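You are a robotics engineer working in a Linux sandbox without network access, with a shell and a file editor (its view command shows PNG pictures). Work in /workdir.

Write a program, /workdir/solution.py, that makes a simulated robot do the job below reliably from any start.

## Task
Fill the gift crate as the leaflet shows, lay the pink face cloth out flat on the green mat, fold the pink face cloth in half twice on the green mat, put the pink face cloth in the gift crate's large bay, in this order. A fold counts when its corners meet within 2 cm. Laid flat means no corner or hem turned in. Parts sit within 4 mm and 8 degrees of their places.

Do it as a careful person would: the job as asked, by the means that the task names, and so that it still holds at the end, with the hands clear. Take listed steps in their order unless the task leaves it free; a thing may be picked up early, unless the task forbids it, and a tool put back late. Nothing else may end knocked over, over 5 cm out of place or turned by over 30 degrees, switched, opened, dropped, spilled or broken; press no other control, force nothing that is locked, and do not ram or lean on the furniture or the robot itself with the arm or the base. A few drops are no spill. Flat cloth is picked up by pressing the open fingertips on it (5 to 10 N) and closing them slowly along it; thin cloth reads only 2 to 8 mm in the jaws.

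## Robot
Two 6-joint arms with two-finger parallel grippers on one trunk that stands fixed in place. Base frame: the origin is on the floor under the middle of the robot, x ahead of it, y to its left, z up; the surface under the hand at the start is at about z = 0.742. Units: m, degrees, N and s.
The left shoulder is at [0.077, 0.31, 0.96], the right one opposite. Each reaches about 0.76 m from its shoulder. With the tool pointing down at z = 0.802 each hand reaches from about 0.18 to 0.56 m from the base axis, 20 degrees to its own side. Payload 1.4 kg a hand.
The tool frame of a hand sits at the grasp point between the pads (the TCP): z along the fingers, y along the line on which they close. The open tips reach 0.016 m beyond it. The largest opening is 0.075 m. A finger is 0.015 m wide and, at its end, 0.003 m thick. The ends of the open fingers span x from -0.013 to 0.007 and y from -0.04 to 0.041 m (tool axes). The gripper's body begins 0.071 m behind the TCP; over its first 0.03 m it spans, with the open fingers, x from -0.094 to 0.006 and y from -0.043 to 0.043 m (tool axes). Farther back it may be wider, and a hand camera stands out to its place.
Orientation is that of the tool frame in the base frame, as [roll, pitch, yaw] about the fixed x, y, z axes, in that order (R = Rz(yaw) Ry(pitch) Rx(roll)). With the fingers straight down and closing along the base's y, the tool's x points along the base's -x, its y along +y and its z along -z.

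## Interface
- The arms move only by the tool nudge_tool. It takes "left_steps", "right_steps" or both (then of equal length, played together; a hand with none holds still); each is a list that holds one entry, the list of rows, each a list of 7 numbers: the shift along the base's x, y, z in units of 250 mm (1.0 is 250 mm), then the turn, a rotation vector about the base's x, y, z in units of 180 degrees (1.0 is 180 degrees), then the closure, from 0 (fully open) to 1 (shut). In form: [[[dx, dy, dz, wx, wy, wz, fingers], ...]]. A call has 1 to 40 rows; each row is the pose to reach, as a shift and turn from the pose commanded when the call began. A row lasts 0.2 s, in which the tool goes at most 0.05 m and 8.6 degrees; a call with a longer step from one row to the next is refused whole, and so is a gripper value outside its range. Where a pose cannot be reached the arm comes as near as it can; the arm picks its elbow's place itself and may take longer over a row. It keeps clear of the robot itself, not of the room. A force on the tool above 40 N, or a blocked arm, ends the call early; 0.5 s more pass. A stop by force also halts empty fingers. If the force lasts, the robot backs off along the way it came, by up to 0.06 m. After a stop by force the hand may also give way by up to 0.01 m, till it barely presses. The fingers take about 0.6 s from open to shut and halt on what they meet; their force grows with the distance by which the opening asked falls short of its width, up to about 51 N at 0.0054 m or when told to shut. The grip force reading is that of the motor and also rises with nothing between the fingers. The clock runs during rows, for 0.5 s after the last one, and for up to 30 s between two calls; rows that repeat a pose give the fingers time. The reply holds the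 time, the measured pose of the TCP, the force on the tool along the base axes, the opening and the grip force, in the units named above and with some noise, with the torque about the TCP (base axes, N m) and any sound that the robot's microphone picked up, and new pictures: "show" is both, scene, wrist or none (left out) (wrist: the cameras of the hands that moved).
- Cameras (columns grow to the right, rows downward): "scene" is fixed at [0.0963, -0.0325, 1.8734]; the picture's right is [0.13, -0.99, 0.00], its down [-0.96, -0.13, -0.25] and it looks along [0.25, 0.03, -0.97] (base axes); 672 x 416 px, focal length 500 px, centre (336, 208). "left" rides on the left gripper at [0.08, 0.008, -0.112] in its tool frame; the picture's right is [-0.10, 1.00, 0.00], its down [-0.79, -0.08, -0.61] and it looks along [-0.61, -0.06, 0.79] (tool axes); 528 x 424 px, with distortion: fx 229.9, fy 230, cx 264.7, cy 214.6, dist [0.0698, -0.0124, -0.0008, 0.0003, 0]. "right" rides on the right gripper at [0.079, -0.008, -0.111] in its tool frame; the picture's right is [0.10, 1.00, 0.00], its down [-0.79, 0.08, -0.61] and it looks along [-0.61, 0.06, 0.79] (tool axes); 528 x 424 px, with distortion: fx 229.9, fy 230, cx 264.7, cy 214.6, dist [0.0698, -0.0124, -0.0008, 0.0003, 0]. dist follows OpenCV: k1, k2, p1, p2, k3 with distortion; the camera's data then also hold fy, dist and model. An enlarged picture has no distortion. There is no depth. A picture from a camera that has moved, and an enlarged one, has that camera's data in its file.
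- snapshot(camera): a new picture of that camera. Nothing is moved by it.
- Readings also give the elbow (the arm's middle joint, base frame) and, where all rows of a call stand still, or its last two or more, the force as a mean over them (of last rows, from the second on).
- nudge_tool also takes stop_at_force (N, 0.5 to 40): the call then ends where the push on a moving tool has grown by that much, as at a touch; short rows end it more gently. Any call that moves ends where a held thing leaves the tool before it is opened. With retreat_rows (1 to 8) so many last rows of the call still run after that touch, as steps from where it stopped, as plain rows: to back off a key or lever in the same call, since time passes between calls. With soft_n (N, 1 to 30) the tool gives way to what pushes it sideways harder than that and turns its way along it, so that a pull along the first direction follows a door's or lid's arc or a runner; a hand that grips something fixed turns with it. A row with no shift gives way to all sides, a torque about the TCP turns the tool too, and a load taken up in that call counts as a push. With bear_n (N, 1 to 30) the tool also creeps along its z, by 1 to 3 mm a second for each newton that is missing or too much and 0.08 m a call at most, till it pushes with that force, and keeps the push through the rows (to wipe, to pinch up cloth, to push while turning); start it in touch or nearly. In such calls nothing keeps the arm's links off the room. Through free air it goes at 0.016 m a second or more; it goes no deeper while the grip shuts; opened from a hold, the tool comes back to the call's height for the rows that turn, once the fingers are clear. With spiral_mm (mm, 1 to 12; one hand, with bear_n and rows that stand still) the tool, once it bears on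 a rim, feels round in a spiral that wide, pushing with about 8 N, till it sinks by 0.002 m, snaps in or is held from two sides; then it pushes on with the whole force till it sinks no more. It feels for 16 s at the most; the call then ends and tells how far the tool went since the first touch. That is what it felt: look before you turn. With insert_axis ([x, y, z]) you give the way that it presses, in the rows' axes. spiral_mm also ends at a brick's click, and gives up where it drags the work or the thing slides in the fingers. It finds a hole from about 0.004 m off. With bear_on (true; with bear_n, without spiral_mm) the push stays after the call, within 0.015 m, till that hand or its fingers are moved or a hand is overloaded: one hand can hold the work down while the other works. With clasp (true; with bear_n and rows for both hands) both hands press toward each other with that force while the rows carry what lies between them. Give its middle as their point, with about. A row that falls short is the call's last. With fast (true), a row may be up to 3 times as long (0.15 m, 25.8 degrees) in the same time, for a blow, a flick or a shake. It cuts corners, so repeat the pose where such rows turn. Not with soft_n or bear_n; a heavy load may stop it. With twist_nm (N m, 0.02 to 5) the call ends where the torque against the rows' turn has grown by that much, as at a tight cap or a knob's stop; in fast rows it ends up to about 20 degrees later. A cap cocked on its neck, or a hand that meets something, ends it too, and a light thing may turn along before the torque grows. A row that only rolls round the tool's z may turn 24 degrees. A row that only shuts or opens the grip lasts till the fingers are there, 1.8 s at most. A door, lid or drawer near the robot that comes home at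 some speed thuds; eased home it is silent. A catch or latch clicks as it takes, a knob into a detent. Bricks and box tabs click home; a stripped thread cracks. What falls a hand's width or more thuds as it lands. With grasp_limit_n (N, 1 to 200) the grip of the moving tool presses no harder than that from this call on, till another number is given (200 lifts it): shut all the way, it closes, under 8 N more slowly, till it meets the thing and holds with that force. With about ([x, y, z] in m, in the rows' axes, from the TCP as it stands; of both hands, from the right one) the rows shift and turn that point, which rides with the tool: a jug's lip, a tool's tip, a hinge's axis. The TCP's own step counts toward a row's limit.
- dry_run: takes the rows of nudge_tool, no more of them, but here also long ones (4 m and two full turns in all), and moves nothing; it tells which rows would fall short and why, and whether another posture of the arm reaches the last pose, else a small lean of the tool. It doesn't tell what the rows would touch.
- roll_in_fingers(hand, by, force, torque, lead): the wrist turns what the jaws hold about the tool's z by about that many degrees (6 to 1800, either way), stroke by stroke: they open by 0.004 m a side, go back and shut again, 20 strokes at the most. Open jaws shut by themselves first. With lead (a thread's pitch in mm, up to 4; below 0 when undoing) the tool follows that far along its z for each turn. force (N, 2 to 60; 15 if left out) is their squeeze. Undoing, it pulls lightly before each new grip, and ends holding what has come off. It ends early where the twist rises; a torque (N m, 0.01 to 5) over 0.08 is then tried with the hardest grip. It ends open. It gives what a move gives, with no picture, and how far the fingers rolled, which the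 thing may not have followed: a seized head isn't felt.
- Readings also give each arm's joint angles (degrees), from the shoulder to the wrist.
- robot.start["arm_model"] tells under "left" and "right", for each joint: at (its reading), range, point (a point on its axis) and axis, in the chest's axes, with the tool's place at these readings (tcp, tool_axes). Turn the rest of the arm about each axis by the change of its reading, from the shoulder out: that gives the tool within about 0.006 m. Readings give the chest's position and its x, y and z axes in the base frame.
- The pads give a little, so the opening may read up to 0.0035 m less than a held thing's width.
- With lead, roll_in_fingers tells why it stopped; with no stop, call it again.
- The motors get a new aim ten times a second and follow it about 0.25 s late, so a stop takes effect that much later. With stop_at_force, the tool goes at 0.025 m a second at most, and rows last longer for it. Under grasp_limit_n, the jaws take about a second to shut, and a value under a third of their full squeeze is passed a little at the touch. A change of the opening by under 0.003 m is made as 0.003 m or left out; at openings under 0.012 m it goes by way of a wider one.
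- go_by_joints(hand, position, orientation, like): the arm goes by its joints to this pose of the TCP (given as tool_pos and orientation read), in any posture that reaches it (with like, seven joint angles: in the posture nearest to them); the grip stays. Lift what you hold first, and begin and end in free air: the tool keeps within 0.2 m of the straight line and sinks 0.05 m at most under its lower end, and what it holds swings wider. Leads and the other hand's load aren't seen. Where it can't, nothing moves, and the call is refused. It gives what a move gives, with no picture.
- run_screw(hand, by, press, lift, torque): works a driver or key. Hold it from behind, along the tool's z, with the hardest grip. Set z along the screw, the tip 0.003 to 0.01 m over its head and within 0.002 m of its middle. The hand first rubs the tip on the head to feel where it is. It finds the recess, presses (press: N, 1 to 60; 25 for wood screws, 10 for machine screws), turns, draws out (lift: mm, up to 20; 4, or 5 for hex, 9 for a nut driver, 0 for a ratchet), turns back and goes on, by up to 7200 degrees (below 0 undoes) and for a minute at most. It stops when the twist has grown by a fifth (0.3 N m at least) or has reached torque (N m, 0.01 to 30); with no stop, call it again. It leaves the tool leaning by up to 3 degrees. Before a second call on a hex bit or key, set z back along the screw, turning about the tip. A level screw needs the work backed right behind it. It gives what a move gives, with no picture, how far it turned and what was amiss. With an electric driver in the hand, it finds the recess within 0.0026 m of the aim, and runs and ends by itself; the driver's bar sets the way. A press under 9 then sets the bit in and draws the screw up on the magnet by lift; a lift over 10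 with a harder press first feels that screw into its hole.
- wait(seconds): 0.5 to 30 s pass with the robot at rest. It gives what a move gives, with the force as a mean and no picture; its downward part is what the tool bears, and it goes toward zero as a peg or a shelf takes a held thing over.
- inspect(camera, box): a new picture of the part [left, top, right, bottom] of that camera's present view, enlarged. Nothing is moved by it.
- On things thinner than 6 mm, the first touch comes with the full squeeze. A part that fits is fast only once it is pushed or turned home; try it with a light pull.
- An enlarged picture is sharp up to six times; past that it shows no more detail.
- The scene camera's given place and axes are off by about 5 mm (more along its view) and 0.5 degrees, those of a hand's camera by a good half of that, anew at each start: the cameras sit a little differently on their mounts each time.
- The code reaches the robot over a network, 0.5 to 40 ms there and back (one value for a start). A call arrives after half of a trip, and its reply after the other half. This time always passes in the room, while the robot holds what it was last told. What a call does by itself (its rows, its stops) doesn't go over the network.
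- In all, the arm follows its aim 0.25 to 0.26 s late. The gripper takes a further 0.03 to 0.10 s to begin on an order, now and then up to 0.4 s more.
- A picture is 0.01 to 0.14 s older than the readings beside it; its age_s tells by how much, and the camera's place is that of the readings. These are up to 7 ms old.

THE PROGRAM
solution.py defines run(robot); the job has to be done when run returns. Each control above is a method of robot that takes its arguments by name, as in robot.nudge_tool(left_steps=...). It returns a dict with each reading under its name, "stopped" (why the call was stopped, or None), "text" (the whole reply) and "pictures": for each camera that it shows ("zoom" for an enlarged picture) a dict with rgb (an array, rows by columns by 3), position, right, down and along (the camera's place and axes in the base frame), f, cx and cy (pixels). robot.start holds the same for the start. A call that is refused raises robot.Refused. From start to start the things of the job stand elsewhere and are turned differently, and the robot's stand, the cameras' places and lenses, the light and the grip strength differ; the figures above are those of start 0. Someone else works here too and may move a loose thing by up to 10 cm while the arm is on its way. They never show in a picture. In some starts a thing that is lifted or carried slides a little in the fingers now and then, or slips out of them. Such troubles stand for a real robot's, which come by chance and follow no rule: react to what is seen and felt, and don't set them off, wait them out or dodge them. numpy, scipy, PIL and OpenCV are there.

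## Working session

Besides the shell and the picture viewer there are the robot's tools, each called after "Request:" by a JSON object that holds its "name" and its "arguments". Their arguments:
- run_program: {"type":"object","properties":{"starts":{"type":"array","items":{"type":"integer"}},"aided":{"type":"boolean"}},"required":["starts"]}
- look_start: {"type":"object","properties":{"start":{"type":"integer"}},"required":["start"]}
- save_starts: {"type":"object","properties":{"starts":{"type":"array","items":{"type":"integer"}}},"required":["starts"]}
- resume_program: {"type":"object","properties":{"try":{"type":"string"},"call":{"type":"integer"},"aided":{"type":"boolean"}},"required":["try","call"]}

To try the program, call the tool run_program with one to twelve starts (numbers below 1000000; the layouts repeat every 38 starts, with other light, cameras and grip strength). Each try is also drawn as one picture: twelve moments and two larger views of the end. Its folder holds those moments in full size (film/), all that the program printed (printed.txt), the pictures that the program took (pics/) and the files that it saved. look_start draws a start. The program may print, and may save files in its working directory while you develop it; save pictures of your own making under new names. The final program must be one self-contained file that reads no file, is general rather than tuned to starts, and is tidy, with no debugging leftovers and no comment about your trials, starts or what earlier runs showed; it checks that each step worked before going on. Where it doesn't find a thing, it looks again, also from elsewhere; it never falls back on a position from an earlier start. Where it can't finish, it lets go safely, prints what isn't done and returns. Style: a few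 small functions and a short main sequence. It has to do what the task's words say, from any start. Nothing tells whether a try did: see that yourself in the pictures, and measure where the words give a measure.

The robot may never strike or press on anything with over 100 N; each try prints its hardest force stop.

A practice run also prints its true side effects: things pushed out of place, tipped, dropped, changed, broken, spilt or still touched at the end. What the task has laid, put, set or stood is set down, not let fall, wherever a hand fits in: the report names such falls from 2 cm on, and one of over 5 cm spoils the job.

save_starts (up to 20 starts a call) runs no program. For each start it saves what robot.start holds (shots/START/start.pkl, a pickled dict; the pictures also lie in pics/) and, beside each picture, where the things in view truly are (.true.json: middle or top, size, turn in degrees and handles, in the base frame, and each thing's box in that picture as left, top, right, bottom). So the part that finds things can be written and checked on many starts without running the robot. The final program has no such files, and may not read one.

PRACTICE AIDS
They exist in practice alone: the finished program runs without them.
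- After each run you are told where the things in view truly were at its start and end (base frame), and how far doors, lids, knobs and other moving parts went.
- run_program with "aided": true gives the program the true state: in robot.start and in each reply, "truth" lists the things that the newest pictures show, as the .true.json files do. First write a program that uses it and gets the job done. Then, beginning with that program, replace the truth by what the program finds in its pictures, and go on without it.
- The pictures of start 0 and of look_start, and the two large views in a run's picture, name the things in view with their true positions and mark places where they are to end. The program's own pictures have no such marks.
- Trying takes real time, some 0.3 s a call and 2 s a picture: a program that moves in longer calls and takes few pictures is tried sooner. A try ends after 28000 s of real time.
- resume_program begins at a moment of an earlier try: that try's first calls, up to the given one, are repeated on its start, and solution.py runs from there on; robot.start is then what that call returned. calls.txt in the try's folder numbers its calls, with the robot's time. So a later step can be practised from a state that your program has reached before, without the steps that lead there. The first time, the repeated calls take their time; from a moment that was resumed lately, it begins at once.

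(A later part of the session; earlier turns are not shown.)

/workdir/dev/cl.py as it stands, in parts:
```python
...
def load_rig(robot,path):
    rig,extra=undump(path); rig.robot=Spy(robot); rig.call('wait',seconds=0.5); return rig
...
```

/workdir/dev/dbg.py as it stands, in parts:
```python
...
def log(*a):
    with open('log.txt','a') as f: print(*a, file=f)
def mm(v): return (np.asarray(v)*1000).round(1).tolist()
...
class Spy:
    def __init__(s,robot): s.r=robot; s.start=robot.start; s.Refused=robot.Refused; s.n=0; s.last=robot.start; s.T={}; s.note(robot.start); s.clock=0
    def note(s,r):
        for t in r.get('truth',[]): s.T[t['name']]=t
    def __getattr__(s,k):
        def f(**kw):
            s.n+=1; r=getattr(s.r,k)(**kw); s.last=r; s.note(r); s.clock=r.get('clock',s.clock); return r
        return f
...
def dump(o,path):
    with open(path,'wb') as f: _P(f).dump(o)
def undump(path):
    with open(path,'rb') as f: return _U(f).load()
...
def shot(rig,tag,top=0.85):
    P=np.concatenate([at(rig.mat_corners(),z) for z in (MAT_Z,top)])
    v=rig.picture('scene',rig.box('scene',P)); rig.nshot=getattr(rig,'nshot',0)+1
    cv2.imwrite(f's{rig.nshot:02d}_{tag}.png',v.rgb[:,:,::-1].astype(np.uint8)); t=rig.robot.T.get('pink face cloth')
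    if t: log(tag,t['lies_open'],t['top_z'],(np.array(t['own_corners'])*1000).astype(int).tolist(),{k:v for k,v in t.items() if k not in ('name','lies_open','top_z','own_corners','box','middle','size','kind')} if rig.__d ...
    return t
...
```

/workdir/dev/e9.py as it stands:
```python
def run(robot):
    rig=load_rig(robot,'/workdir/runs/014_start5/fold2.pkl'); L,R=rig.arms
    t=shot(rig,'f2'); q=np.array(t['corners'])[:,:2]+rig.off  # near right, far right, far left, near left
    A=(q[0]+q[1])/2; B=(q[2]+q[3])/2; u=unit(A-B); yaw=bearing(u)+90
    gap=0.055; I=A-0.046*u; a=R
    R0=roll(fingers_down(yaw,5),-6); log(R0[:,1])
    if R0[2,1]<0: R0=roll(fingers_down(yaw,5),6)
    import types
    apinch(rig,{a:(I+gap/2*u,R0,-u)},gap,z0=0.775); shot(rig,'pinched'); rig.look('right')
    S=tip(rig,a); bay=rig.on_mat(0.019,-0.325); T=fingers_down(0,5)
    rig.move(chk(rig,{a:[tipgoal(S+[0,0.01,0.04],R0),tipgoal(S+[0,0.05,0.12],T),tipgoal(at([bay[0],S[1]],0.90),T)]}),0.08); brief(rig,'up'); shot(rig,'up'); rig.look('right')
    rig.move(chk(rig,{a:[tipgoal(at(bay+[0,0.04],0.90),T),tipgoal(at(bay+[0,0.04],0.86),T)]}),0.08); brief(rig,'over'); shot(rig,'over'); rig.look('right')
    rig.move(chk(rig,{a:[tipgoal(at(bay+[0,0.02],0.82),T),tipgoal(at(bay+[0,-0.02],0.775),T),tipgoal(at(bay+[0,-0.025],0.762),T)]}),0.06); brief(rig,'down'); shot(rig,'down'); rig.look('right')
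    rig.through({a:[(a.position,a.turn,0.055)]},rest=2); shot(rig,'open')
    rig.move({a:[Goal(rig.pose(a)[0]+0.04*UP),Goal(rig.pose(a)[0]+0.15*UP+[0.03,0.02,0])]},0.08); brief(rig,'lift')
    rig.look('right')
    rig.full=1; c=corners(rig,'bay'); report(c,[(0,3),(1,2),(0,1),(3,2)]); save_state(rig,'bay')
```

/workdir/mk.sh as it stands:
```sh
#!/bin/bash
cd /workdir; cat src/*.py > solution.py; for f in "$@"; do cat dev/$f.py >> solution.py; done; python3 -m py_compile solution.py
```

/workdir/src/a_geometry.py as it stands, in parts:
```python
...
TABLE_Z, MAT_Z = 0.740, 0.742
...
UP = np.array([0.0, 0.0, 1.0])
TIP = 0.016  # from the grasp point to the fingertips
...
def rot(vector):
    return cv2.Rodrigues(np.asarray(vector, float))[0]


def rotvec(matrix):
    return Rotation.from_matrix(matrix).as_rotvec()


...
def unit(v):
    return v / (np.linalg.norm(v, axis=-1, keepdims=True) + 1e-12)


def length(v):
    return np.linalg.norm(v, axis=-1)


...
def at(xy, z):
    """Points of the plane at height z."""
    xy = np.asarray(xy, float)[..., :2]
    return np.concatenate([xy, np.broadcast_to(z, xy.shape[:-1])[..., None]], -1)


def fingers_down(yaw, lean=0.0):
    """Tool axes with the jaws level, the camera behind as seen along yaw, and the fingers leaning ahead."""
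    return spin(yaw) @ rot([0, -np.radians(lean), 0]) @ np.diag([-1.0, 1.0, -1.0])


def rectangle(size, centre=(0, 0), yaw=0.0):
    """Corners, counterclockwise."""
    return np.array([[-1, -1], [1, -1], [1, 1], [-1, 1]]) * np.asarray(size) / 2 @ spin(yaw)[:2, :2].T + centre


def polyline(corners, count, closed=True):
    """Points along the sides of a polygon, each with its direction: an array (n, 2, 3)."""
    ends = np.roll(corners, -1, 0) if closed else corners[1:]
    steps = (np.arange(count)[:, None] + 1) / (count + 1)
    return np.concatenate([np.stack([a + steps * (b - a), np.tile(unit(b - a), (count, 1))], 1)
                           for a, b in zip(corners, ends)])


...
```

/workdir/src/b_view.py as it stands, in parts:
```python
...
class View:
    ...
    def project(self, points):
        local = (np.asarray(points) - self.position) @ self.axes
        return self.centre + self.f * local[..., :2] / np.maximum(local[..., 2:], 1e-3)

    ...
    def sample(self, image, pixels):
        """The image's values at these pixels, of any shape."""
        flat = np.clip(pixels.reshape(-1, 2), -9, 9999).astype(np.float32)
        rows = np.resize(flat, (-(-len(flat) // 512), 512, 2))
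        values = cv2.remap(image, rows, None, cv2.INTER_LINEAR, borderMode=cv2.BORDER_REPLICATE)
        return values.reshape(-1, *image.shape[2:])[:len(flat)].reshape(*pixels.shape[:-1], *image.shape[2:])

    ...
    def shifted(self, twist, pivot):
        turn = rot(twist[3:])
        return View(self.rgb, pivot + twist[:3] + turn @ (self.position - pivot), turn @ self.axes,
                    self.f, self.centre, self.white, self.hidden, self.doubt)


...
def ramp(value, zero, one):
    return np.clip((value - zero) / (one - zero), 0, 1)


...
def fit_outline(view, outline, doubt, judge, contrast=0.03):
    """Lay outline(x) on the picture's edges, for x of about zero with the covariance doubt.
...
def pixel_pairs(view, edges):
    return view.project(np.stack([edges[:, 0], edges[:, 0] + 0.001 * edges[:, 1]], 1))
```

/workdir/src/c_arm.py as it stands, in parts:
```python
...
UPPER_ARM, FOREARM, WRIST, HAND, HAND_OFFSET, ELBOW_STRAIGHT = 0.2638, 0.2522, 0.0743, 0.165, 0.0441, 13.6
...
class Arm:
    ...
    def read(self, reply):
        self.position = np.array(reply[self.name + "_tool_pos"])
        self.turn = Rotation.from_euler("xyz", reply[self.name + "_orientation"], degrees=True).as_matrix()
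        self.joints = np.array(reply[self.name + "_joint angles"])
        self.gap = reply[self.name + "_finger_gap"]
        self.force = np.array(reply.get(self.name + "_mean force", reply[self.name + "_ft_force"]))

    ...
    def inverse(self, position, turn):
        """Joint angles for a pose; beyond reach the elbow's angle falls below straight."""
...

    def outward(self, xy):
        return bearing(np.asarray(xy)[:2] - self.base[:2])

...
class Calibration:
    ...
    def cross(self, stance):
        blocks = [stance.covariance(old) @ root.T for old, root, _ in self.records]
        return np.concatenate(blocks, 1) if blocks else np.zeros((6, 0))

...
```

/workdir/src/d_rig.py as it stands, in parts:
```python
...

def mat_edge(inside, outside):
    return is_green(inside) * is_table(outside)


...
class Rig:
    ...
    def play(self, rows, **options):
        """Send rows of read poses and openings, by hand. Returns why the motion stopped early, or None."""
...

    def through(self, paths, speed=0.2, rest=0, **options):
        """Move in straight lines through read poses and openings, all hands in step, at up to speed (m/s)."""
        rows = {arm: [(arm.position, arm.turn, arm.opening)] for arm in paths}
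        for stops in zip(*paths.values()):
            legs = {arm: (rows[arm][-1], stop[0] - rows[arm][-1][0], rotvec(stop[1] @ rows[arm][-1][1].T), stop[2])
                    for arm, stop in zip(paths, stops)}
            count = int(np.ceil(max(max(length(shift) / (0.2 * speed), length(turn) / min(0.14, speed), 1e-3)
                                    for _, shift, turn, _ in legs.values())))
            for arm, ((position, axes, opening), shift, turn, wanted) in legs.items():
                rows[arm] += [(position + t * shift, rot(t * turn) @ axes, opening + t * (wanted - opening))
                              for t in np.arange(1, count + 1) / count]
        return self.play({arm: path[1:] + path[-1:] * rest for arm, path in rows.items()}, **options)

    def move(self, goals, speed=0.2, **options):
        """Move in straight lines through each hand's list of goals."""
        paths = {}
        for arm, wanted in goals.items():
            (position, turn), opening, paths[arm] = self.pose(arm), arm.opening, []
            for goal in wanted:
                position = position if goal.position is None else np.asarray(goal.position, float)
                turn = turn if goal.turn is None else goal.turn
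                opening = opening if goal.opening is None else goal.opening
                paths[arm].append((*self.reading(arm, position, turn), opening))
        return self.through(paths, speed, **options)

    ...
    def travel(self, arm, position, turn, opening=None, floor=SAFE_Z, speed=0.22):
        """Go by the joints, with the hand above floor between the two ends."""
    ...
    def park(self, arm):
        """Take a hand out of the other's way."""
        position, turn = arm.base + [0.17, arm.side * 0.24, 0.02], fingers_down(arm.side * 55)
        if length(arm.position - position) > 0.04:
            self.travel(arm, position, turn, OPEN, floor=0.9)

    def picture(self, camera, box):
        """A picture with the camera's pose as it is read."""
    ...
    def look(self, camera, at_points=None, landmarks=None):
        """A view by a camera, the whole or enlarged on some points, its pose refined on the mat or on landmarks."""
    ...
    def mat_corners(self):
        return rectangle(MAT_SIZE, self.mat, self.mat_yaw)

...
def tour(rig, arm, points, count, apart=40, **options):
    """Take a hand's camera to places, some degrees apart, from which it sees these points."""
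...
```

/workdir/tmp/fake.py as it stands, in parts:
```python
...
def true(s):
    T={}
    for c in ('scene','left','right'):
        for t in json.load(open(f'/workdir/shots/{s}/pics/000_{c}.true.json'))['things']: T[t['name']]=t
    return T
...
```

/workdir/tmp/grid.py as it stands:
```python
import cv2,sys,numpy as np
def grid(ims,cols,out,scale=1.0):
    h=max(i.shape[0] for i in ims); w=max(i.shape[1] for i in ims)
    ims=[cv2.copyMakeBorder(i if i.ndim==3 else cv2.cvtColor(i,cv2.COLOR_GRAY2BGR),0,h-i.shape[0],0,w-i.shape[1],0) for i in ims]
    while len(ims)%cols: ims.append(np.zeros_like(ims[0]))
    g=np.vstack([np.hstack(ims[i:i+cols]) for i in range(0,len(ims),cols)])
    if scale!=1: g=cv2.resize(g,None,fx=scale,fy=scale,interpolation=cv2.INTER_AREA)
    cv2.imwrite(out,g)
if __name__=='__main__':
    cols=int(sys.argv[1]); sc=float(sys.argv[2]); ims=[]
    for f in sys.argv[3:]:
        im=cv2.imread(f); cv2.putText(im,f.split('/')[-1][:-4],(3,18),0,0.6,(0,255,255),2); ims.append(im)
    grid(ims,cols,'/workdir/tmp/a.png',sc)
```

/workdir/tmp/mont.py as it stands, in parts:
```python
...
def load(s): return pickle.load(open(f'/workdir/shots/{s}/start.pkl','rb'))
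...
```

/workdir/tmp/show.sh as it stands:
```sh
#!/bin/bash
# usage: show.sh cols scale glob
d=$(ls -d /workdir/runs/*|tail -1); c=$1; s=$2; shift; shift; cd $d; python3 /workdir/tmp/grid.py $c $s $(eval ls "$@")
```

```bash
cd /workdir; d=$(ls -d runs/*|tail -1); cat $d/log.txt; tmp/show.sh 4 0.5 '$(ls pics/*zoom.png | tail -11)'
```

```text
f2 0.28 0.775 [[306, -161, 764], [316, -180, 745], [312, -178, 752], [308, -174, 762]] 
[0.0325 0.994  0.1041]
 near  r [381.0, -215.6, 821.8] f[-2.  0.  1.] gap54.6
 touch  r [381.5, -215.9, 811.1] f[ 0.9 -0.7  1.5] gap54.6
 shut  r [381.4, -215.6, 810.6] f[-0.4 -0.4  1.2] gap54.6
pinched 0.28 0.775 [[306, -161, 764], [316, -180, 745], [312, -178, 752], [308, -174, 762]] 
up  l [372.5, -120.1, 804.0] f[-0.6  0.9  1.6] gap45.3 r [382.8, -214.9, 813.6] f[ 1.7  1.3 -0.5] gap0.0
up 0.28 0.775 [[306, -161, 764], [316, -180, 745], [312, -178, 752], [308, -174, 762]] 
over  l [372.4, -119.9, 804.0] f[-0.3 -0.2  1.1] gap45.3 r [440.4, -362.2, 864.5] f[0.1 1.5 0.9] gap0.0
over 0.28 0.775 [[306, -161, 764], [316, -180, 745], [312, -178, 752], [308, -174, 762]] 
down  l [372.4, -119.9, 804.1] f[-0.4  0.9  1.6] gap45.3 r [443.4, -432.2, 763.2] f[0.4 0.9 1.4] gap0.0
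down 0.28 0.775 [[306, -161, 764], [316, -180, 745], [312, -178, 752], [308, -174, 762]] 
open 0.28 0.775 [[306, -161, 764], [316, -180, 745], [312, -178, 752], [308, -174, 762]] 
lift  l [372.4, -119.9, 803.9] f[-0.2  0.3  0.4] gap45.3 r [479.8, -413.0, 911.0] f[-5.4  0.5 -1.8] gap54.4
bay 0.28 0.775 [[306, -161, 764], [316, -180, 745], [312, -178, 752], [308, -174, 762]] {'centre': [0.376, -0.116, 0.754], 'corners': [[0.312, -0.178, 0.752], [0.442, -0.187, 0.755], [0.449, -0.057, 0.752], [0.316, -0.045, 0.76]]}
   meet [[-2.0, 13.0], [4.0, -2.0], [-10.0, 19.0], [-4.0, 4.0]]
STATE bay call 29
```

View /workdir/tmp/a.png

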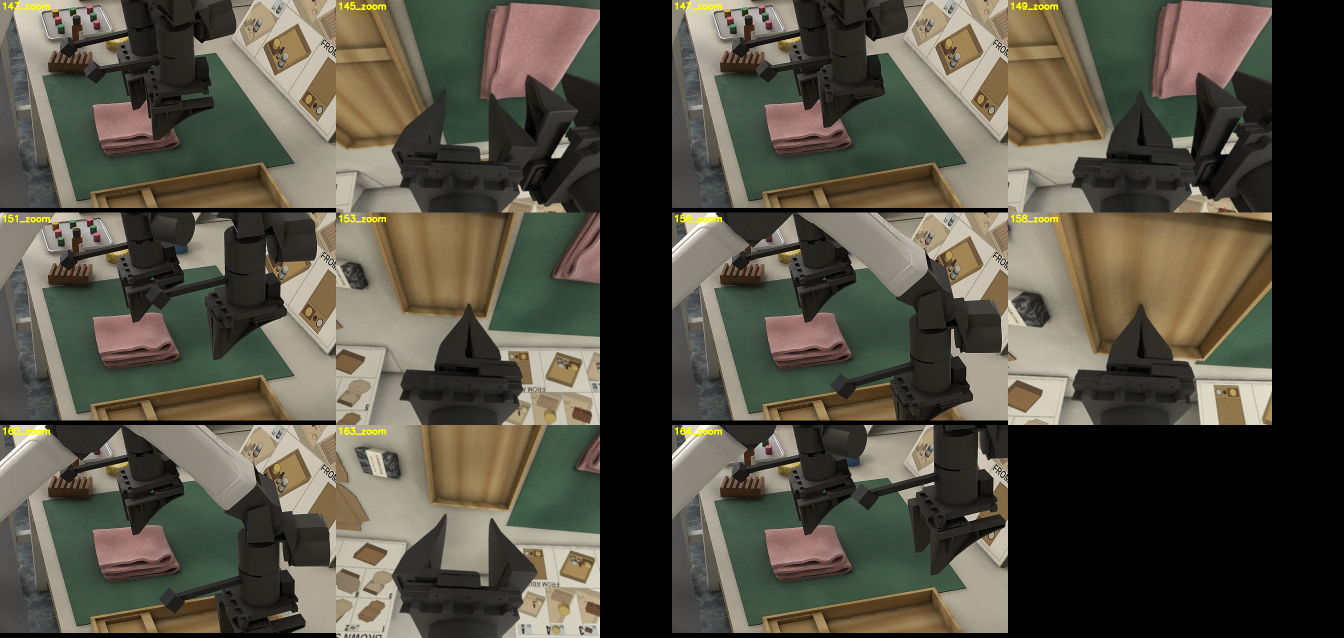

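```bash
cd /workdir; python3 - <<'E'
s=open('src/c_arm.py').read()
s=s.replace('''    def outward(self, xy):''','''    def within_reach(self, position, turn):
        """This pose, or where it is too far, the same place of the fingertips with the tool leaning outward."""
        tips, axis = position + TIP * turn[:, 2], np.cross(unit(at(position - self.base, 0.0)), UP)
        for tilt in np.radians(np.arange(0, 40, 0.5)):
            leaning = rot(tilt * axis) @ turn
            if self.inverse(tips - TIP * leaning[:, 2], leaning)[3] > ELBOW_STRAIGHT + 7:
                return tips - TIP * leaning[:, 2], leaning
        return position, turn

    def outward(self, xy):''')
open('src/c_arm.py','w').write(s)
s=open('src/d_rig.py').read()
old=s[s.index('    def through('):s.index('    def move(')]
new='''    def through(self, paths, speed=0.2, rest=0, **options):
        """Move in straight lines through read poses and openings, all hands in step, at up to speed (m/s)."""
        rows = in_steps({arm: [(arm.position, arm.turn, arm.opening), *path] for arm, path in paths.items()},
                        0.2 * speed, min(0.13, speed))
        rows = in_steps({arm: path[:1] + [(*arm.within_reach(p, t), o) for p, t, o in path[1:]]
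                         for arm, path in rows.items()}, 0.048, 0.145)
        stopped = self.play({arm: path[1:] + path[-1:] * rest for arm, path in rows.items()}, **options)
        if not stopped and any(length(arm.position - path[-1][0]) > 0.025 for arm, path in rows.items()):
            return "the hand did not get there"
        return stopped

'''
s=s.replace(old,new)
s=s.replace('''def mat_edge(''','''def in_steps(paths, shift_limit, turn_limit):
    """Paths of poses and openings, by hand, cut into steps that are no longer than this and keep time."""
    rows = {arm: path[:1] for arm, path in paths.items()}
    for stops in list(zip(*paths.values()))[1:]:
        legs = {arm: (rows[arm][-1], stop[0] - rows[arm][-1][0], rotvec(stop[1] @ rows[arm][-1][1].T), stop[2])
                for arm, stop in zip(paths, stops)}
        count = int(np.ceil(max(max(length(shift) / shift_limit, length(turn) / turn_limit, 1e-3)
                                for _, shift, turn, _ in legs.values())))
        for arm, ((position, axes, opening), shift, turn, wanted) in legs.items():
            rows[arm] += [(position + t * shift, rot(t * turn) @ axes, opening + t * (wanted - opening))
                          for t in np.arange(1, count + 1) / count]
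    return rows


def mat_edge(''',1)
open('src/d_rig.py','w').write(s)
s=open('dev/e9.py').read()
s=s.replace("    t=shot(rig,'f2')","    rig.park(L); t=shot(rig,'f2')")
open('dev/e9.py','w').write(s)
E
./mk.sh dbg cl e9
```

```text
(no output)
```

Request:
{"name": "resume_program", "arguments": {"try": "014_start5", "call": 106, "aided": true}}

```text
start 5: the program ran to its end; ended at 180 s after 30 calls; force stops 0; side effects: none; picture: runs/016_start5/film.png
truly, at the start (base frame, m): soap dish middle [0.307, 0.153, 0.753], turned -20.0 degrees; round soap middle [0.422, 0.217, 0.752], turned 49.0 degrees; bath oil vial middle [0.338, 0.242, 0.776], turned 86.0 degrees; salt jar middle [0.566, 0.221, 0.773], turned 124.0 degrees; pink face cloth middle [0.436, -0.08, 0.763], its own corners [[0.425, -0.007, 0.746], [0.382, -0.103, 0.745], [0.491, -0.207, 0.745], [0.482, 0.011, 0.747]], 34% lying open; green mat top [0.433, -0.075, 0.742], turned 90.0 degrees; gift crate's large bay top [0.452, -0.4, 0.745], turned 90.0 degrees; green cap middle [0.311, 0.309, 0.753], turned -90.0 degrees; yellow cap middle [0.353, 0.309, 0.753], turned -90.0 degrees; pink cap middle [0.394, 0.309, 0.753], turned -90.0 degrees; pink cap middle [0.311, 0.35, 0.753], turned -90.0 degrees; yellow cap middle [0.353, 0.35, 0.753], turned -90.0 degrees; green cap middle [0.394, 0.35, 0.753], turned -90.0 degrees; cap tray middle [0.353, 0.35, 0.744], turned -90.0 degrees; yellow cap middle [0.311, 0.392, 0.753], turned -90.0 degrees; green cap middle [0.353, 0.392, 0.753], turned -90.0 degrees
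truly, at the end (base frame, m): soap dish middle [0.307, 0.153, 0.753], turned -20.0 degrees; round soap middle [0.422, 0.217, 0.752], turned 49.0 degrees; bath oil vial middle [0.338, 0.242, 0.776], turned 86.0 degrees; salt jar middle [0.566, 0.221, 0.773], turned 124.0 degrees; pink face cloth middle [0.444, -0.398, 0.758], its own corners [[0.374, -0.44, 0.765], [0.387, -0.465, 0.748], [0.384, -0.464, 0.755], [0.379, -0.456, 0.763]], 26% lying open; green mat top [0.433, -0.075, 0.742], turned 90.0 degrees; gift crate's large bay top [0.452, -0.4, 0.745], turned 90.0 degrees; gift crate middle [0.408, -0.4, 0.756], turned -90.0 degrees; charcoal soap middle [0.478, -0.6, 0.752], turned -95.0 degrees; lavender soap middle [0.368, -0.595, 0.752], turned -86.0 degrees; brown soap box left back ear middle [0.51, -0.709, 0.741], turned to 0.0 degrees (shut 90.0, open 0.0); brown soap box left side middle [0.417, -0.709, 0.741], turned to 0.0 degrees (shut 90.0, open 0.0); brown soap box left lid wing middle [0.601, -0.718, 0.741], turned to 0.0 degrees (shut 90.0, open 0.0); pink cap middle [0.394, 0.309, 0.753], turned -90.0 degrees; gift leaflet middle [0.786, -0.026, 0.873], turned -86.0 degrees; green cap middle [0.394, 0.35, 0.753], turned -90.0 degrees
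truly, parts that move: brown soap box left front ear turns from 90 (shut) to 0 (open) degrees: 0 at the start, 0 to 0 on the way, 0 at the end; brown soap box left side turns from 90 (shut) to 0 (open) degrees: 0 at the start, 0 to 0 on the way, 0 at the end; brown soap box inner wall turns from 90 (shut) to 0 (open) degrees: 0 at the start, 0 to 0 on the way, 0 at the end; brown soap box wall top turns from 90 (shut) to 0 (open) degrees: 0 at the start, 0 to 0 on the way, 0 at the end; brown soap box front wall turns from 90 (shut) to 0 (open) degrees: -0 at the start, -0 to -0 on the way, -0 at the end; brown soap box left back ear turns from 90 (shut) to 0 (open) degrees: 0 at the start, 0 to 0 on the way, 0 at the end; brown soap box left lid wing turns from 90 (shut) to 0 (open) degrees: 0 at the start, 0 to 0 on the way, 0 at the end; brown soap box back wall turns from 90 (shut) to 0 (open) degrees: -0 at the start, -0 to -0 on the way, -0 at the end
```

```bash
cd /workdir; d=$(ls -d runs/*|tail -1); cat $d/log.txt; tmp/show.sh 4 0.5 '$(ls pics/*zoom.png | tail -11)'
```

```text
f2 0.28 0.775 [[306, -161, 764], [316, -180, 745], [312, -178, 752], [308, -174, 762]] 
[0.0325 0.994  0.1041]
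 near  r [369.7, -169.9, 772.9] f[ 2.8  1.1 -0.6] gap55.4
 touch stopped in row 3 (right hand): the force on the tool changed by as muc r [369.3, -168.0, 751.7] f[-0.6 -1.2  1.6] gap55.4
 shut  r [373.5, -143.4, 753.1] f[-2.2 -3.5  8.9] gap10.5
pinched 0.23 0.79 [[319, -156, 783], [337, -178, 751], [330, -175, 772], [323, -166, 782]] 
up  l [388.5, -56.6, 925.1] f[-0.7 -0.7 -0.4] gap75.0 r [376.8, -144.2, 754.8] f[-0.8 -3.1  4.3] gap10.5
up 0.23 0.791 [[318, -154, 783], [337, -177, 751], [329, -173, 772], [323, -165, 782]] 
over  l [388.5, -56.6, 925.1] f[1.  0.4 0.9] gap75.0 r [440.6, -358.0, 861.3] f[ 0.1 -0.5  1.2] gap10.5
over 0.11 0.897 [[377, -352, 880], [402, -389, 868], [391, -381, 881], [383, -370, 886]] 
down  l [388.5, -56.7, 925.1] f[ 0.1  0.  -0.2] gap75.0 r [442.9, -428.7, 764.0] f[-2.8  2.1  4.5] gap10.3
down 0.21 0.799 [[383, -431, 790], [409, -463, 768], [402, -459, 785], [389, -445, 789]] 
open 0.24 0.795 [[381, -425, 774], [402, -461, 748], [396, -456, 756], [385, -440, 768]] 
lift  l [388.5, -56.7, 925.1] f[-0.3  0.   0.3] gap75.0 r [479.3, -414.1, 911.6] f[-5.   1.  -1.8] gap55.0
bay 0.26 0.778 [[374, -440, 765], [387, -465, 748], [384, -464, 755], [379, -456, 763]] {'centre': [0.444, -0.398, 0.758], 'corners': [[0.384, -0.464, 0.755], [0.511, -0.467, 0.756], [0.517, -0.345, 0.752], [0.384, -0.327, 0.763]]}
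   meet [[-5.0, 16.0], [3.0, -1.0], [-13.0, 25.0], [-5.0, 8.0]]
STATE bay call 30
```

View /workdir/tmp/a.png

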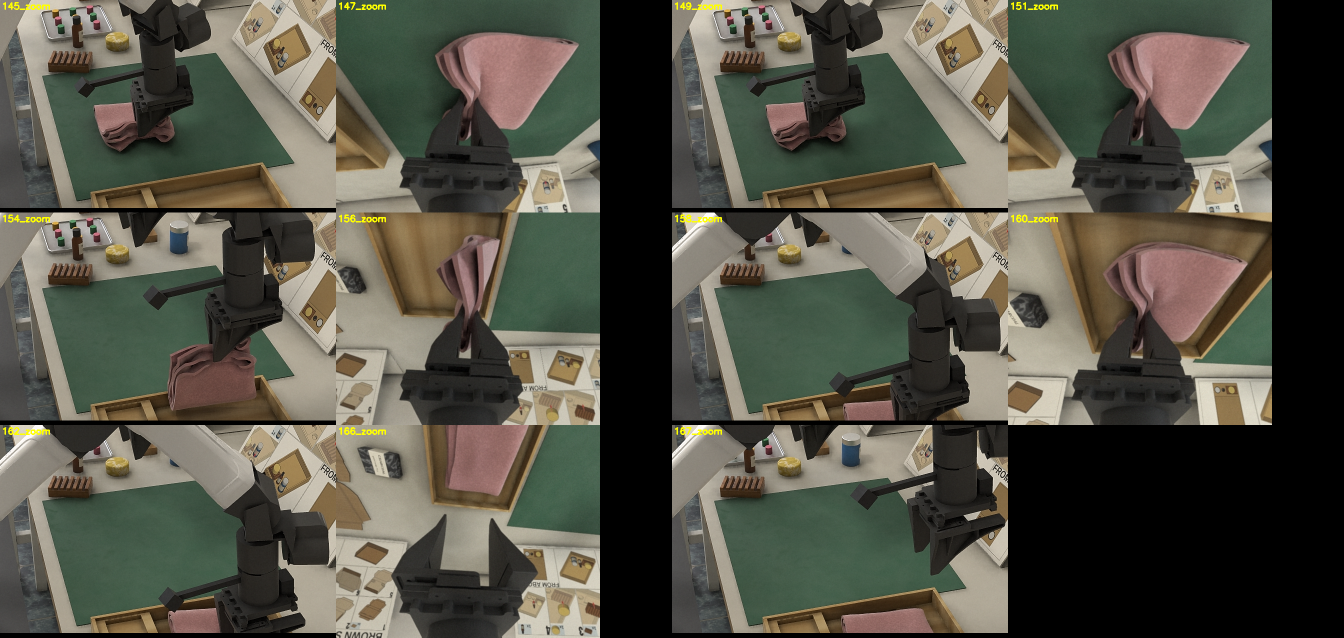

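```bash
cd /workdir
python3 - <<'E'
s=open('dev/dbg.py').read()
s=s.replace("s.last=r; s.note(r);","s.last=r; s.note(r); s.odd(k,r);")
s=s.replace("    def note(s,r):","""    def odd(s,k,r):
        t=[l for l in r.get('text','').split('\\n') if any(w in l for w in ('short','reach','clear','limit','sound','thud','left the'))]
        if t: log('  TEXT',s.n,k,' | '.join(t)[:400])
    def note(s,r):""")
open('dev/dbg.py','w').write(s)
E
cat > dev/e10.py <<'E'
def run(robot):
    rig=load_rig(robot,'/workdir/runs/014_start5/fold2.pkl'); L,R=rig.arms
    rig.park(L); log(rig.robot.last['text'][:1500]); log(L.joints, L.inverse(L.position,L.turn))
E
./mk.sh dbg cl e10
```

```text
(no output)
```

Request:
{"name": "resume_program", "arguments": {"try": "014_start5", "call": 106}}

```text
start 5: the program ran to its end; ended at 151 s after 2 calls; force stops 0; side effects: none; picture: runs/017_start5/film.png
truly, at the start (base frame, m): soap dish middle [0.307, 0.153, 0.753], turned -20.0 degrees; round soap middle [0.422, 0.217, 0.752], turned 49.0 degrees; bath oil vial middle [0.338, 0.242, 0.776], turned 86.0 degrees; salt jar middle [0.566, 0.221, 0.773], turned 124.0 degrees; pink face cloth middle [0.436, -0.08, 0.763], its own corners [[0.425, -0.007, 0.746], [0.382, -0.103, 0.745], [0.491, -0.207, 0.745], [0.482, 0.011, 0.747]], 34% lying open; green mat top [0.433, -0.075, 0.742], turned 90.0 degrees; gift crate's large bay top [0.452, -0.4, 0.745], turned 90.0 degrees; green cap middle [0.311, 0.309, 0.753], turned -90.0 degrees; yellow cap middle [0.353, 0.309, 0.753], turned -90.0 degrees; pink cap middle [0.394, 0.309, 0.753], turned -90.0 degrees; pink cap middle [0.311, 0.35, 0.753], turned -90.0 degrees; yellow cap middle [0.353, 0.35, 0.753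], turned -90.0 degrees; green cap middle [0.394, 0.35, 0.753], turned -90.0 degrees; cap tray middle [0.353, 0.35, 0.744], turned -90.0 degrees; yellow cap middle [0.311, 0.392, 0.753], turned -90.0 degrees; green cap middle [0.353, 0.392, 0.753], turned -90.0 degrees
truly, at the end (base frame, m): soap dish middle [0.307, 0.153, 0.753], turned -20.0 degrees; bath oil vial middle [0.338, 0.242, 0.776], turned 86.0 degrees; salt jar middle [0.566, 0.221, 0.773], turned 124.0 degrees; pink face cloth middle [0.376, -0.116, 0.754], its own corners [[0.306, -0.161, 0.764], [0.316, -0.18, 0.745], [0.312, -0.178, 0.752], [0.308, -0.174, 0.762]], 28% lying open; gift crate's large bay top [0.452, -0.4, 0.745], turned 90.0 degrees; lavender soap middle [0.368, -0.595, 0.752], turned -86.0 degrees; gift crate middle [0.408, -0.4, 0.756], turned -90.0 degrees; brown soap box left front ear middle [0.322, -0.709, 0.741], turned to 0.0 degrees (shut 90.0, open 0.0); charcoal soap middle [0.478, -0.6, 0.752], turned -95.0 degrees; brown soap box left side middle [0.417, -0.709, 0.741], turned to 0.0 degrees (shut 90.0, open 0.0); brown soap box inner wall middle [0.278, -0.82, 0.741], turned to 0.0 degrees (shut 90.0, open 0.0); brown soap box wall top middle [0.3, -0.82, 0.741], turned to 0.0 degrees (shut 90.0, open 0.0); brown soap box front wall middle [0.323, -0.82, 0.741], turned to -0.0 degrees (shut 90.0, open 0.0); brown soap box left back ear middle [0.51, -0.709, 0.741], turned to 0.0 degrees (shut 90.0, open 0.0); gift leaflet middle [0.786, -0.026, 0.873], turned -86.0 degrees; brown soap box middle [0.417, -0.82, 0.741], turned -90.0 degrees
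truly, parts that move: brown soap box left front ear turns from 90 (shut) to 0 (open) degrees: 0 at the start, 0 to 0 on the way, 0 at the end; brown soap box left side turns from 90 (shut) to 0 (open) degrees: 0 at the start, 0 to 0 on the way, 0 at the end; brown soap box inner wall turns from 90 (shut) to 0 (open) degrees: 0 at the start, 0 to 0 on the way, 0 at the end; brown soap box wall top turns from 90 (shut) to 0 (open) degrees: 0 at the start, 0 to 0 on the way, 0 at the end; brown soap box front wall turns from 90 (shut) to 0 (open) degrees: -0 at the start, -0 to -0 on the way, -0 at the end; brown soap box left back ear turns from 90 (shut) to 0 (open) degrees: 0 at the start, 0 to 0 on the way, 0 at the end
```

```bash
cd /workdir; d=$(ls -d runs/*|tail -1); cat $d/log.txt
```

```text
  TEXT 2 nudge_tool left hand out of reach, approached as far as the arm can: row 6 (row 6: joint 4 at its end (1 is at the shoulder); short by 0.034 m and 3.0 degrees)
clock: 151.0
left_tool_pos: [0.3915, -0.051, 0.9435]
left_orientation: [-178.0, 9.6, -177.4]
left_ft_force: [4.6, -4.9, 0.6]
left_torque: [0.03, -0.01, 0.01]
left_finger_gap: 0.075
left_gripper_force: 0.0
left_joint angles: [44.8, 56.5, 0.0, 28.3, 87.3, 95.6, 46.9]
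left_elbow: [0.2299, 0.1312, 1.106]
left hand out of reach, approached as far as the arm can: row 6 (row 6: joint 4 at its end (1 is at the shoulder); short by 0.034 m and 3.0 degrees)
right_tool_pos: [0.2411, -0.5414, 0.9809]
right_orientation: [-179.5, -0.7, 119.9]
right_ft_force: [0.1, 0.3, -0.9]
right_torque: [-0.01, 0.01, -0.01]
right_finger_gap: 0.0745
right_gripper_force: 0.1
right_joint angles: [-53.8, 16.9, 0.0, 85.1, 78.8, 90.4, 6.2]
right_elbow: [0.1172, -0.3778, 1.2129]
left joints allow a turn about the tool's z of: [0.0, -70.0]
chest position: [-0.0, -0.0001, 0.9599]
chest axes: [[1.0, 0.0, 0.0], [0.0, 1.0, 0.0], [0.0, 0.0, 1.0]]
[44.8 56.5  0.  28.3 87.3 95.6 46.9] [44.7695 56.5589  0.     28.1281 87.3092 95.6808 46.8038]
```

```bash
cd /workdir; python3 - <<'E'
s=open('src/c_arm.py').read()
s=s.replace('''            if self.inverse(tips - TIP * leaning[:, 2], leaning)[3] > ELBOW_STRAIGHT + 7:
''','''            joints = self.inverse(tips - TIP * leaning[:, 2], leaning)
            if joints[3] > ELBOW_STRAIGHT + 7 and joints[4] < self.limits[4, 1] - 1.5:
''')
open('src/c_arm.py','w').write(s)
import json
j=json.load(open('shots/0/pics/000_scene.true.json'))
print([k for k in j])
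for t in j['things']:
    if any(w in t['name'] for w in ('dish','round soap','vial','jar','crate','gift','mat')): print(t)
E
cat tmp/cal3.py | head -20; ls runs/007_start15 | head
```

```text
['time_s', 'things']
{'name': 'soap dish', 'centre': [0.269, 0.167, 0.751], 'size': [0.085, 0.056, 0.023], 'yaw': 171.0, 'tilt': 0, 'foot_top_z': [0.74, 0.763], 'box': [242, 230, 278, 274]}
{'name': 'round soap', 'centre': [0.556, 0.173, 0.752], 'size': [0.052, 0.052, 0.024], 'yaw': 39.0, 'tilt': 0, 'foot_top_z': [0.74, 0.764], 'box': [267, 123, 289, 146]}
{'name': 'bath oil vial', 'centre': [0.459, 0.24, 0.776], 'size': [0.024, 0.024, 0.072], 'yaw': 99.0, 'tilt': 0, 'foot_top_z': [0.74, 0.812], 'box': [235, 157, 250, 175]}
{'name': 'salt jar', 'centre': [0.592, 0.296, 0.773], 'size': [0.042, 0.042, 0.066], 'yaw': -76.0, 'tilt': 0, 'foot_top_z': [0.74, 0.806], 'box': [218, 97, 240, 125]}
{'name': 'green mat', 'top': [0.433, -0.075, 0.742], 'size': [0.406, 0.376], 'yaw': 90.0}
{'name': "gift crate's large bay", 'top': [0.452, -0.4, 0.745], 'size': [0.188, 0.19], 'yaw': 90.0}
for f in ('a_geometry','b_view','c_arm'): exec(open(f'/workdir/src/{f}.py').read())
import pickle
np.set_printoptions(precision=1,suppress=True,linewidth=200)
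def undist(c):
    K=np.array([[c['f'],0,c['cx']],[0,c['fy'],c['cy']],[0,0,1]])
    return cv2.undistort(c['rgb'],K,c['dist']).astype(np.float32)
def mask(v,p,R,gap):
    m=np.zeros(v.rgb.shape[:2],np.uint8)
    for P in (*both_fingers(np.r_[FINGER_EDGE,FINGER_BASE],gap),PALM):
        cv2.fillConvexPoly(m,cv2.convexHull(np.clip(v.project(p+P@R.T),-3000,3000).astype(np.int32)),1)
    return cv2.dilate(m,np.ones((9,9)))
MATS={15:(0.383,0.075),17:(0.483,-0.075),9:(0.383,0.025)}
import sys; sys.path.insert(0,'/workdir/tmp'); from grid import grid
ims=[]
for s,mat in MATS.items():
    L=pickle.load(open(f'runs/007_start{s}/log.pkl','rb')); st=L[-1]; cal=Calibration(); A={h:Arm(h,st) for h in ('left','right')}
    E=polyline(at(rectangle(MAT_SIZE,mat),MAT_Z),60); out=[]
    for r in L[:-1]:
        for h,c in r['pictures'].items():
            if h=='scene': continue
calls.txt
film
film.png
log.pkl
pics
printed.txt
solution.py
```

```bash
cd /workdir; cat > dev/e11.py <<'E'
def run(robot):
    rig=load_rig(robot,'/workdir/runs/010_start5/cal.pkl'); L,R=rig.arms; V=[]
    def snap(a,P,tag):
        v=rig.look(a.name); log(tag,rig.last_fit.met.sum(),round(rig.last_fit.share,2)); V.append((tag,v))
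        for n,p in P.items():
            z=rig.picture(a.name,rig.box(a.name,p)); z.position,z.axes=v.position,v.axes; V.append((tag+n,z))
            cv2.imwrite(f'z{tag}{n}.png',z.rgb[:,:,::-1].astype(np.uint8))
    def box(c,h,top): return np.concatenate([at(rectangle(np.array(h)*2,np.array(c)+rig.off),z) for z in (0.74,top)])
    crate=box((0.408,-0.4),(0.15,0.105),0.775); strip=box((0.31,-0.4),(0.055,0.105),0.775)
    for i,_ in enumerate(tour(rig,R,np.r_[crate,at(rig.mat_corners()[:2],MAT_Z)],3,apart=60)): snap(R,{'c':crate,'s':strip},f'r{i}')
    rig.park(R)
    P={'d':box((0.307,0.153),(0.05,0.045),0.765),'s':box((0.422,0.217),(0.03,0.03),0.765),'v':box((0.338,0.242),(0.015,0.015),0.815),'j':box((0.566,0.221),(0.025,0.025),0.81)}
    for i,(p,yaw,lean) in enumerate([((0.36,0.20,0.87),0,20),((0.42,0.12,0.87),70,20)]):
        rig.travel(L,p,fingers_down(yaw,lean)); snap(L,P,f'l{i}')
    for t,v in V: v.rgb=v.rgb.astype(np.uint8)
    dump((rig.off,rig.mat,V),'views.pkl')
E
./mk.sh dbg cl e11
```

```text
(no output)
```

Request:
{"name": "resume_program", "arguments": {"try": "010_start5", "call": 26}}

```text
start 5: the program ran to its end; ended at 61 s after 31 calls; force stops 0; side effects: none; picture: runs/018_start5/film.png
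truly, at the start (base frame, m): soap dish middle [0.307, 0.153, 0.753], turned -20.0 degrees; round soap middle [0.422, 0.217, 0.752], turned 49.0 degrees; bath oil vial middle [0.338, 0.242, 0.776], turned 86.0 degrees; salt jar middle [0.566, 0.221, 0.773], turned 124.0 degrees; pink face cloth middle [0.436, -0.08, 0.763], its own corners [[0.425, -0.007, 0.746], [0.382, -0.103, 0.745], [0.491, -0.207, 0.745], [0.482, 0.011, 0.747]], 34% lying open; green mat top [0.433, -0.075, 0.742], turned 90.0 degrees; gift crate's large bay top [0.452, -0.4, 0.745], turned 90.0 degrees; green cap middle [0.311, 0.309, 0.753], turned -90.0 degrees; yellow cap middle [0.353, 0.309, 0.753], turned -90.0 degrees; pink cap middle [0.394, 0.309, 0.753], turned -90.0 degrees; pink cap middle [0.311, 0.35, 0.753], turned -90.0 degrees; yellow cap middle [0.353, 0.35, 0.753], turned -90.0 degrees; green cap middle [0.394, 0.35, 0.753], turned -90.0 degrees; cap tray middle [0.353, 0.35, 0.744], turned -90.0 degrees; yellow cap middle [0.311, 0.392, 0.753], turned -90.0 degrees; green cap middle [0.353, 0.392, 0.753], turned -90.0 degrees
truly, at the end (base frame, m): soap dish middle [0.307, 0.153, 0.753], turned -20.0 degrees; round soap middle [0.422, 0.217, 0.752], turned 49.0 degrees; bath oil vial middle [0.338, 0.242, 0.776], turned 86.0 degrees; salt jar middle [0.566, 0.221, 0.773], turned 124.0 degrees; pink face cloth middle [0.436, -0.08, 0.763], its own corners [[0.425, -0.007, 0.746], [0.382, -0.103, 0.745], [0.491, -0.207, 0.745], [0.482, 0.011, 0.747]], 34% lying open; gift crate's large bay top [0.452, -0.4, 0.745], turned 90.0 degrees; pink cap middle [0.394, 0.309, 0.753], turned -90.0 degrees; yellow cap middle [0.353, 0.309, 0.753], turned -90.0 degrees; green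 cap middle [0.311, 0.309, 0.753], turned -90.0 degrees; green cap middle [0.394, 0.35, 0.753], turned -90.0 degrees; display sign middle [0.508, 0.35, 0.78], turned -90.0 degrees; lavender soap middle [0.368, -0.595, 0.752], turned -86.0 degrees; yellow cap middle [0.353, 0.35, 0.753], turned -90.0 degrees; sign rest middle [0.508, 0.35, 0.749], turned -90.0 degrees; cap tray middle [0.353, 0.35, 0.744], turned -90.0 degrees; pink cap middle [0.311, 0.35, 0.753], turned -90.0 degrees
```

```bash
cd /workdir; d=$(ls -d runs/*|tail -1); cat $d/log.txt; tmp/show.sh 3 1 'zr*.png'
```

```text
r0 44 1.0
r1 173 1.0
r2 103 1.0
l0 101 0.89
l1 65 0.87
```

View /workdir/tmp/a.png

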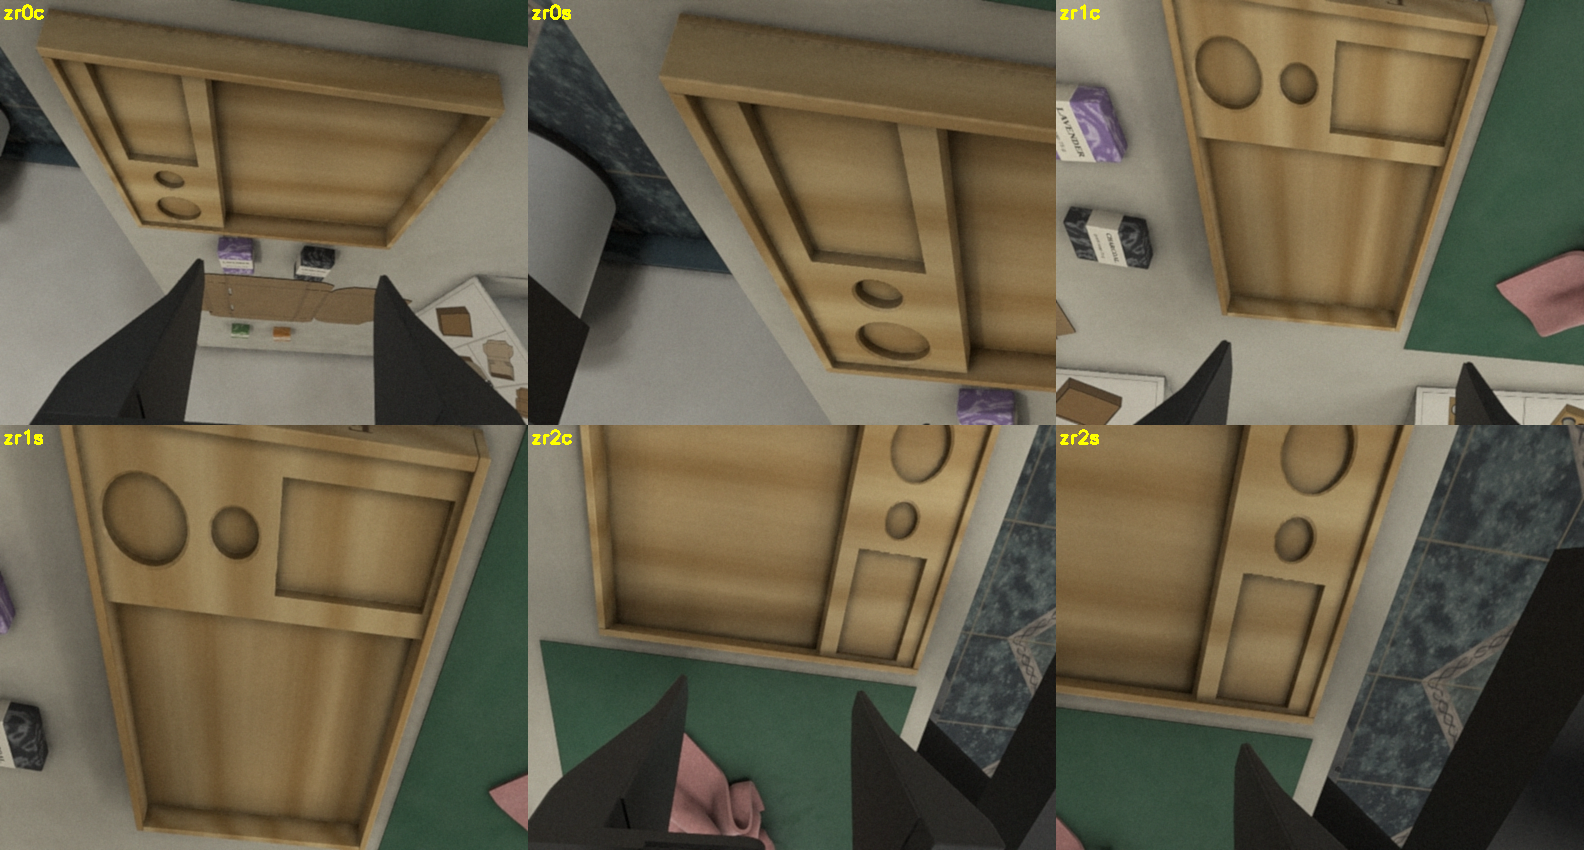

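```bash
cd /workdir; tmp/show.sh 4 0.75 'zl*.png'
```

```text
(no output)
```

View /workdir/tmp/a.png

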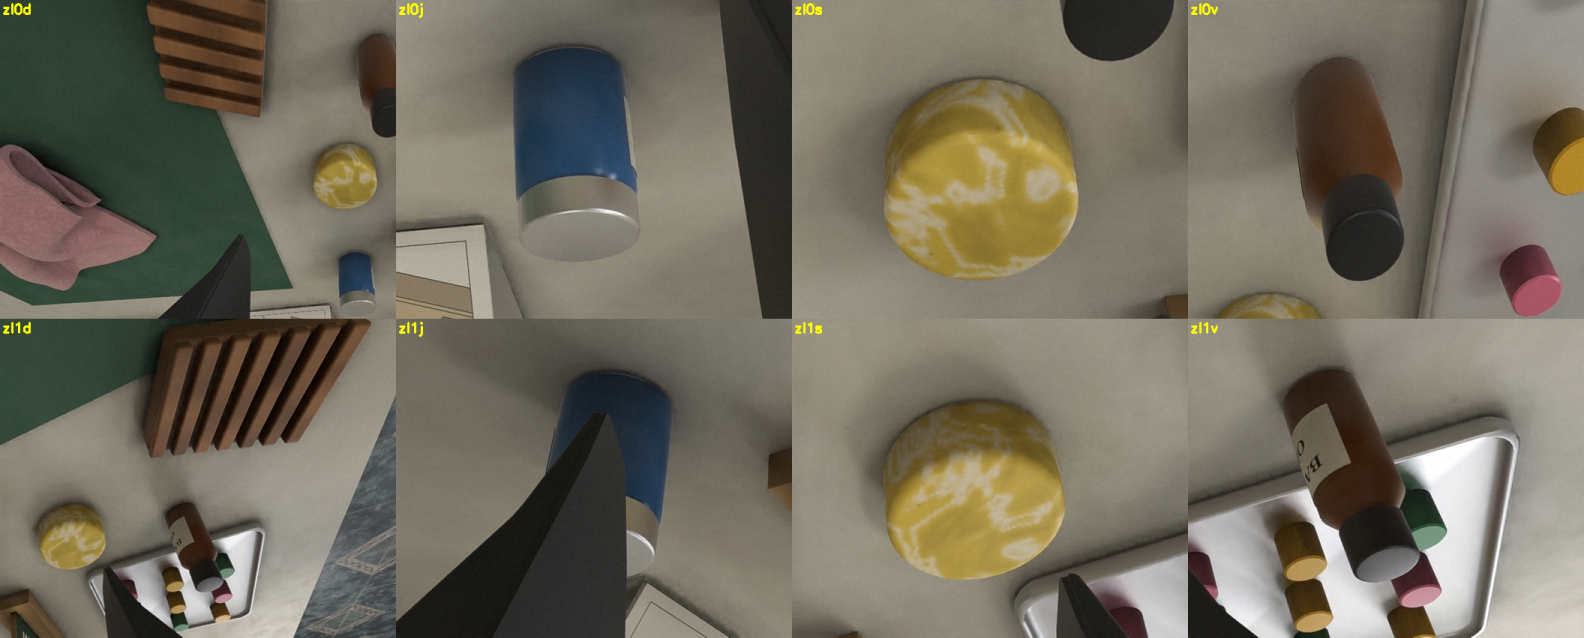

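```bash
cd /workdir; cat > tmp/env.py <<'E'
import glob,json,sys,pickle
sys.path.insert(0,'/workdir/tmp')
for f in sorted(glob.glob('/workdir/src/*.py')): exec(compile(open(f).read(),f,'exec'))
exec(open('/workdir/dev/dbg.py').read())
from grid import grid as montage
def true(s):
    T={}
    for c in ('scene','left','right'):
        for t in json.load(open(f'/workdir/shots/{s}/pics/000_{c}.true.json'))['things']: T[t['name']]=t
    return T
def bgr(v): return np.ascontiguousarray(v.rgb[:,:,::-1]).clip(0,255).astype(np.uint8)
def dots(im,P,col=(0,255,0),r=1):
    for p in np.reshape(P,(-1,2)):
        if abs(p).max()<5000: cv2.circle(im,tuple(np.rint(p*16).astype(int)),int(r*16),col,-1,cv2.LINE_AA,4)
    return im
E
cat > tmp/t.py <<'E'
exec(open('/workdir/tmp/env.py').read())
off,mat,V=undump('runs/018_start5/views.pkl'); V=dict(V)
C=np.array([0.408,-0.4])+off; ims=[]
def is_wood(c): return ramp(c[...,1],-0.1,-0.2)*ramp(c[...,0],0.0,0.08)
for n in ('r0c','r1c','r2c'):
    v=V[n]; v.rgb=v.rgb.astype(np.float32); piv=at(C,0.76)
    top=polyline(at(rectangle((0.29,0.2),C),0.772),40); bot=polyline(at(rectangle((0.29,0.2),C),0.74),40)
    out=np.cross(top[:,1],UP); facing=((v.position-top[:,0])*out).sum(1)>0
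    E=np.where(facing[:,None,None],bot,top)
    f=fit_outline(v,lambda x:pixel_pairs(v.shifted(x,piv),E),np.diag([0.005]*3+[0.02]*3)**2,lambda i,o:is_wood(i)*(1-is_wood(o)))
    print(n,f.met.sum(),f.share,mm(f.x[:3]),np.degrees(f.x[3:]))
    v=v.shifted(f.x,piv); V[n]=v
    for z in (0.757,):
        ys,xs=np.arange(0.11,-0.11,-0.0003),np.arange(-0.155,-0.03,0.0003)
        P=np.stack(np.meshgrid(ys,xs)[::-1],-1)
        im=v.sample(v.rgb,v.project(at(P+C,z)))[:,:,::-1].astype(np.uint8).copy()
        for y in np.arange(-0.1,0.101,0.01):
            for x in np.arange(-0.15,-0.03,0.01): dots(im,np.array([(0.11-y)/0.0003,(x+0.155)/0.0003]),(255,0,0) if round(y*100)%5 or round(x*100)%5 else (0,0,255),1.5)
        ims.append(im)
dump((C,V),'tmp/crate.pkl')
montage(ims,2,'tmp/a.png')
E
python3 tmp/t.py
```

```text
r0c 131 0.81875 [-3.2, 0.6, 3.8] [-0.0506  0.1502 -0.4362]
r1c 116 0.9830508474576272 [1.5, -3.1, 3.3] [ 0.1447 -0.0851  0.2098]
r2c 105 0.9905660377358491 [-0.2, -3.0, 3.9] [-0.2449  0.0621 -0.0416]
```

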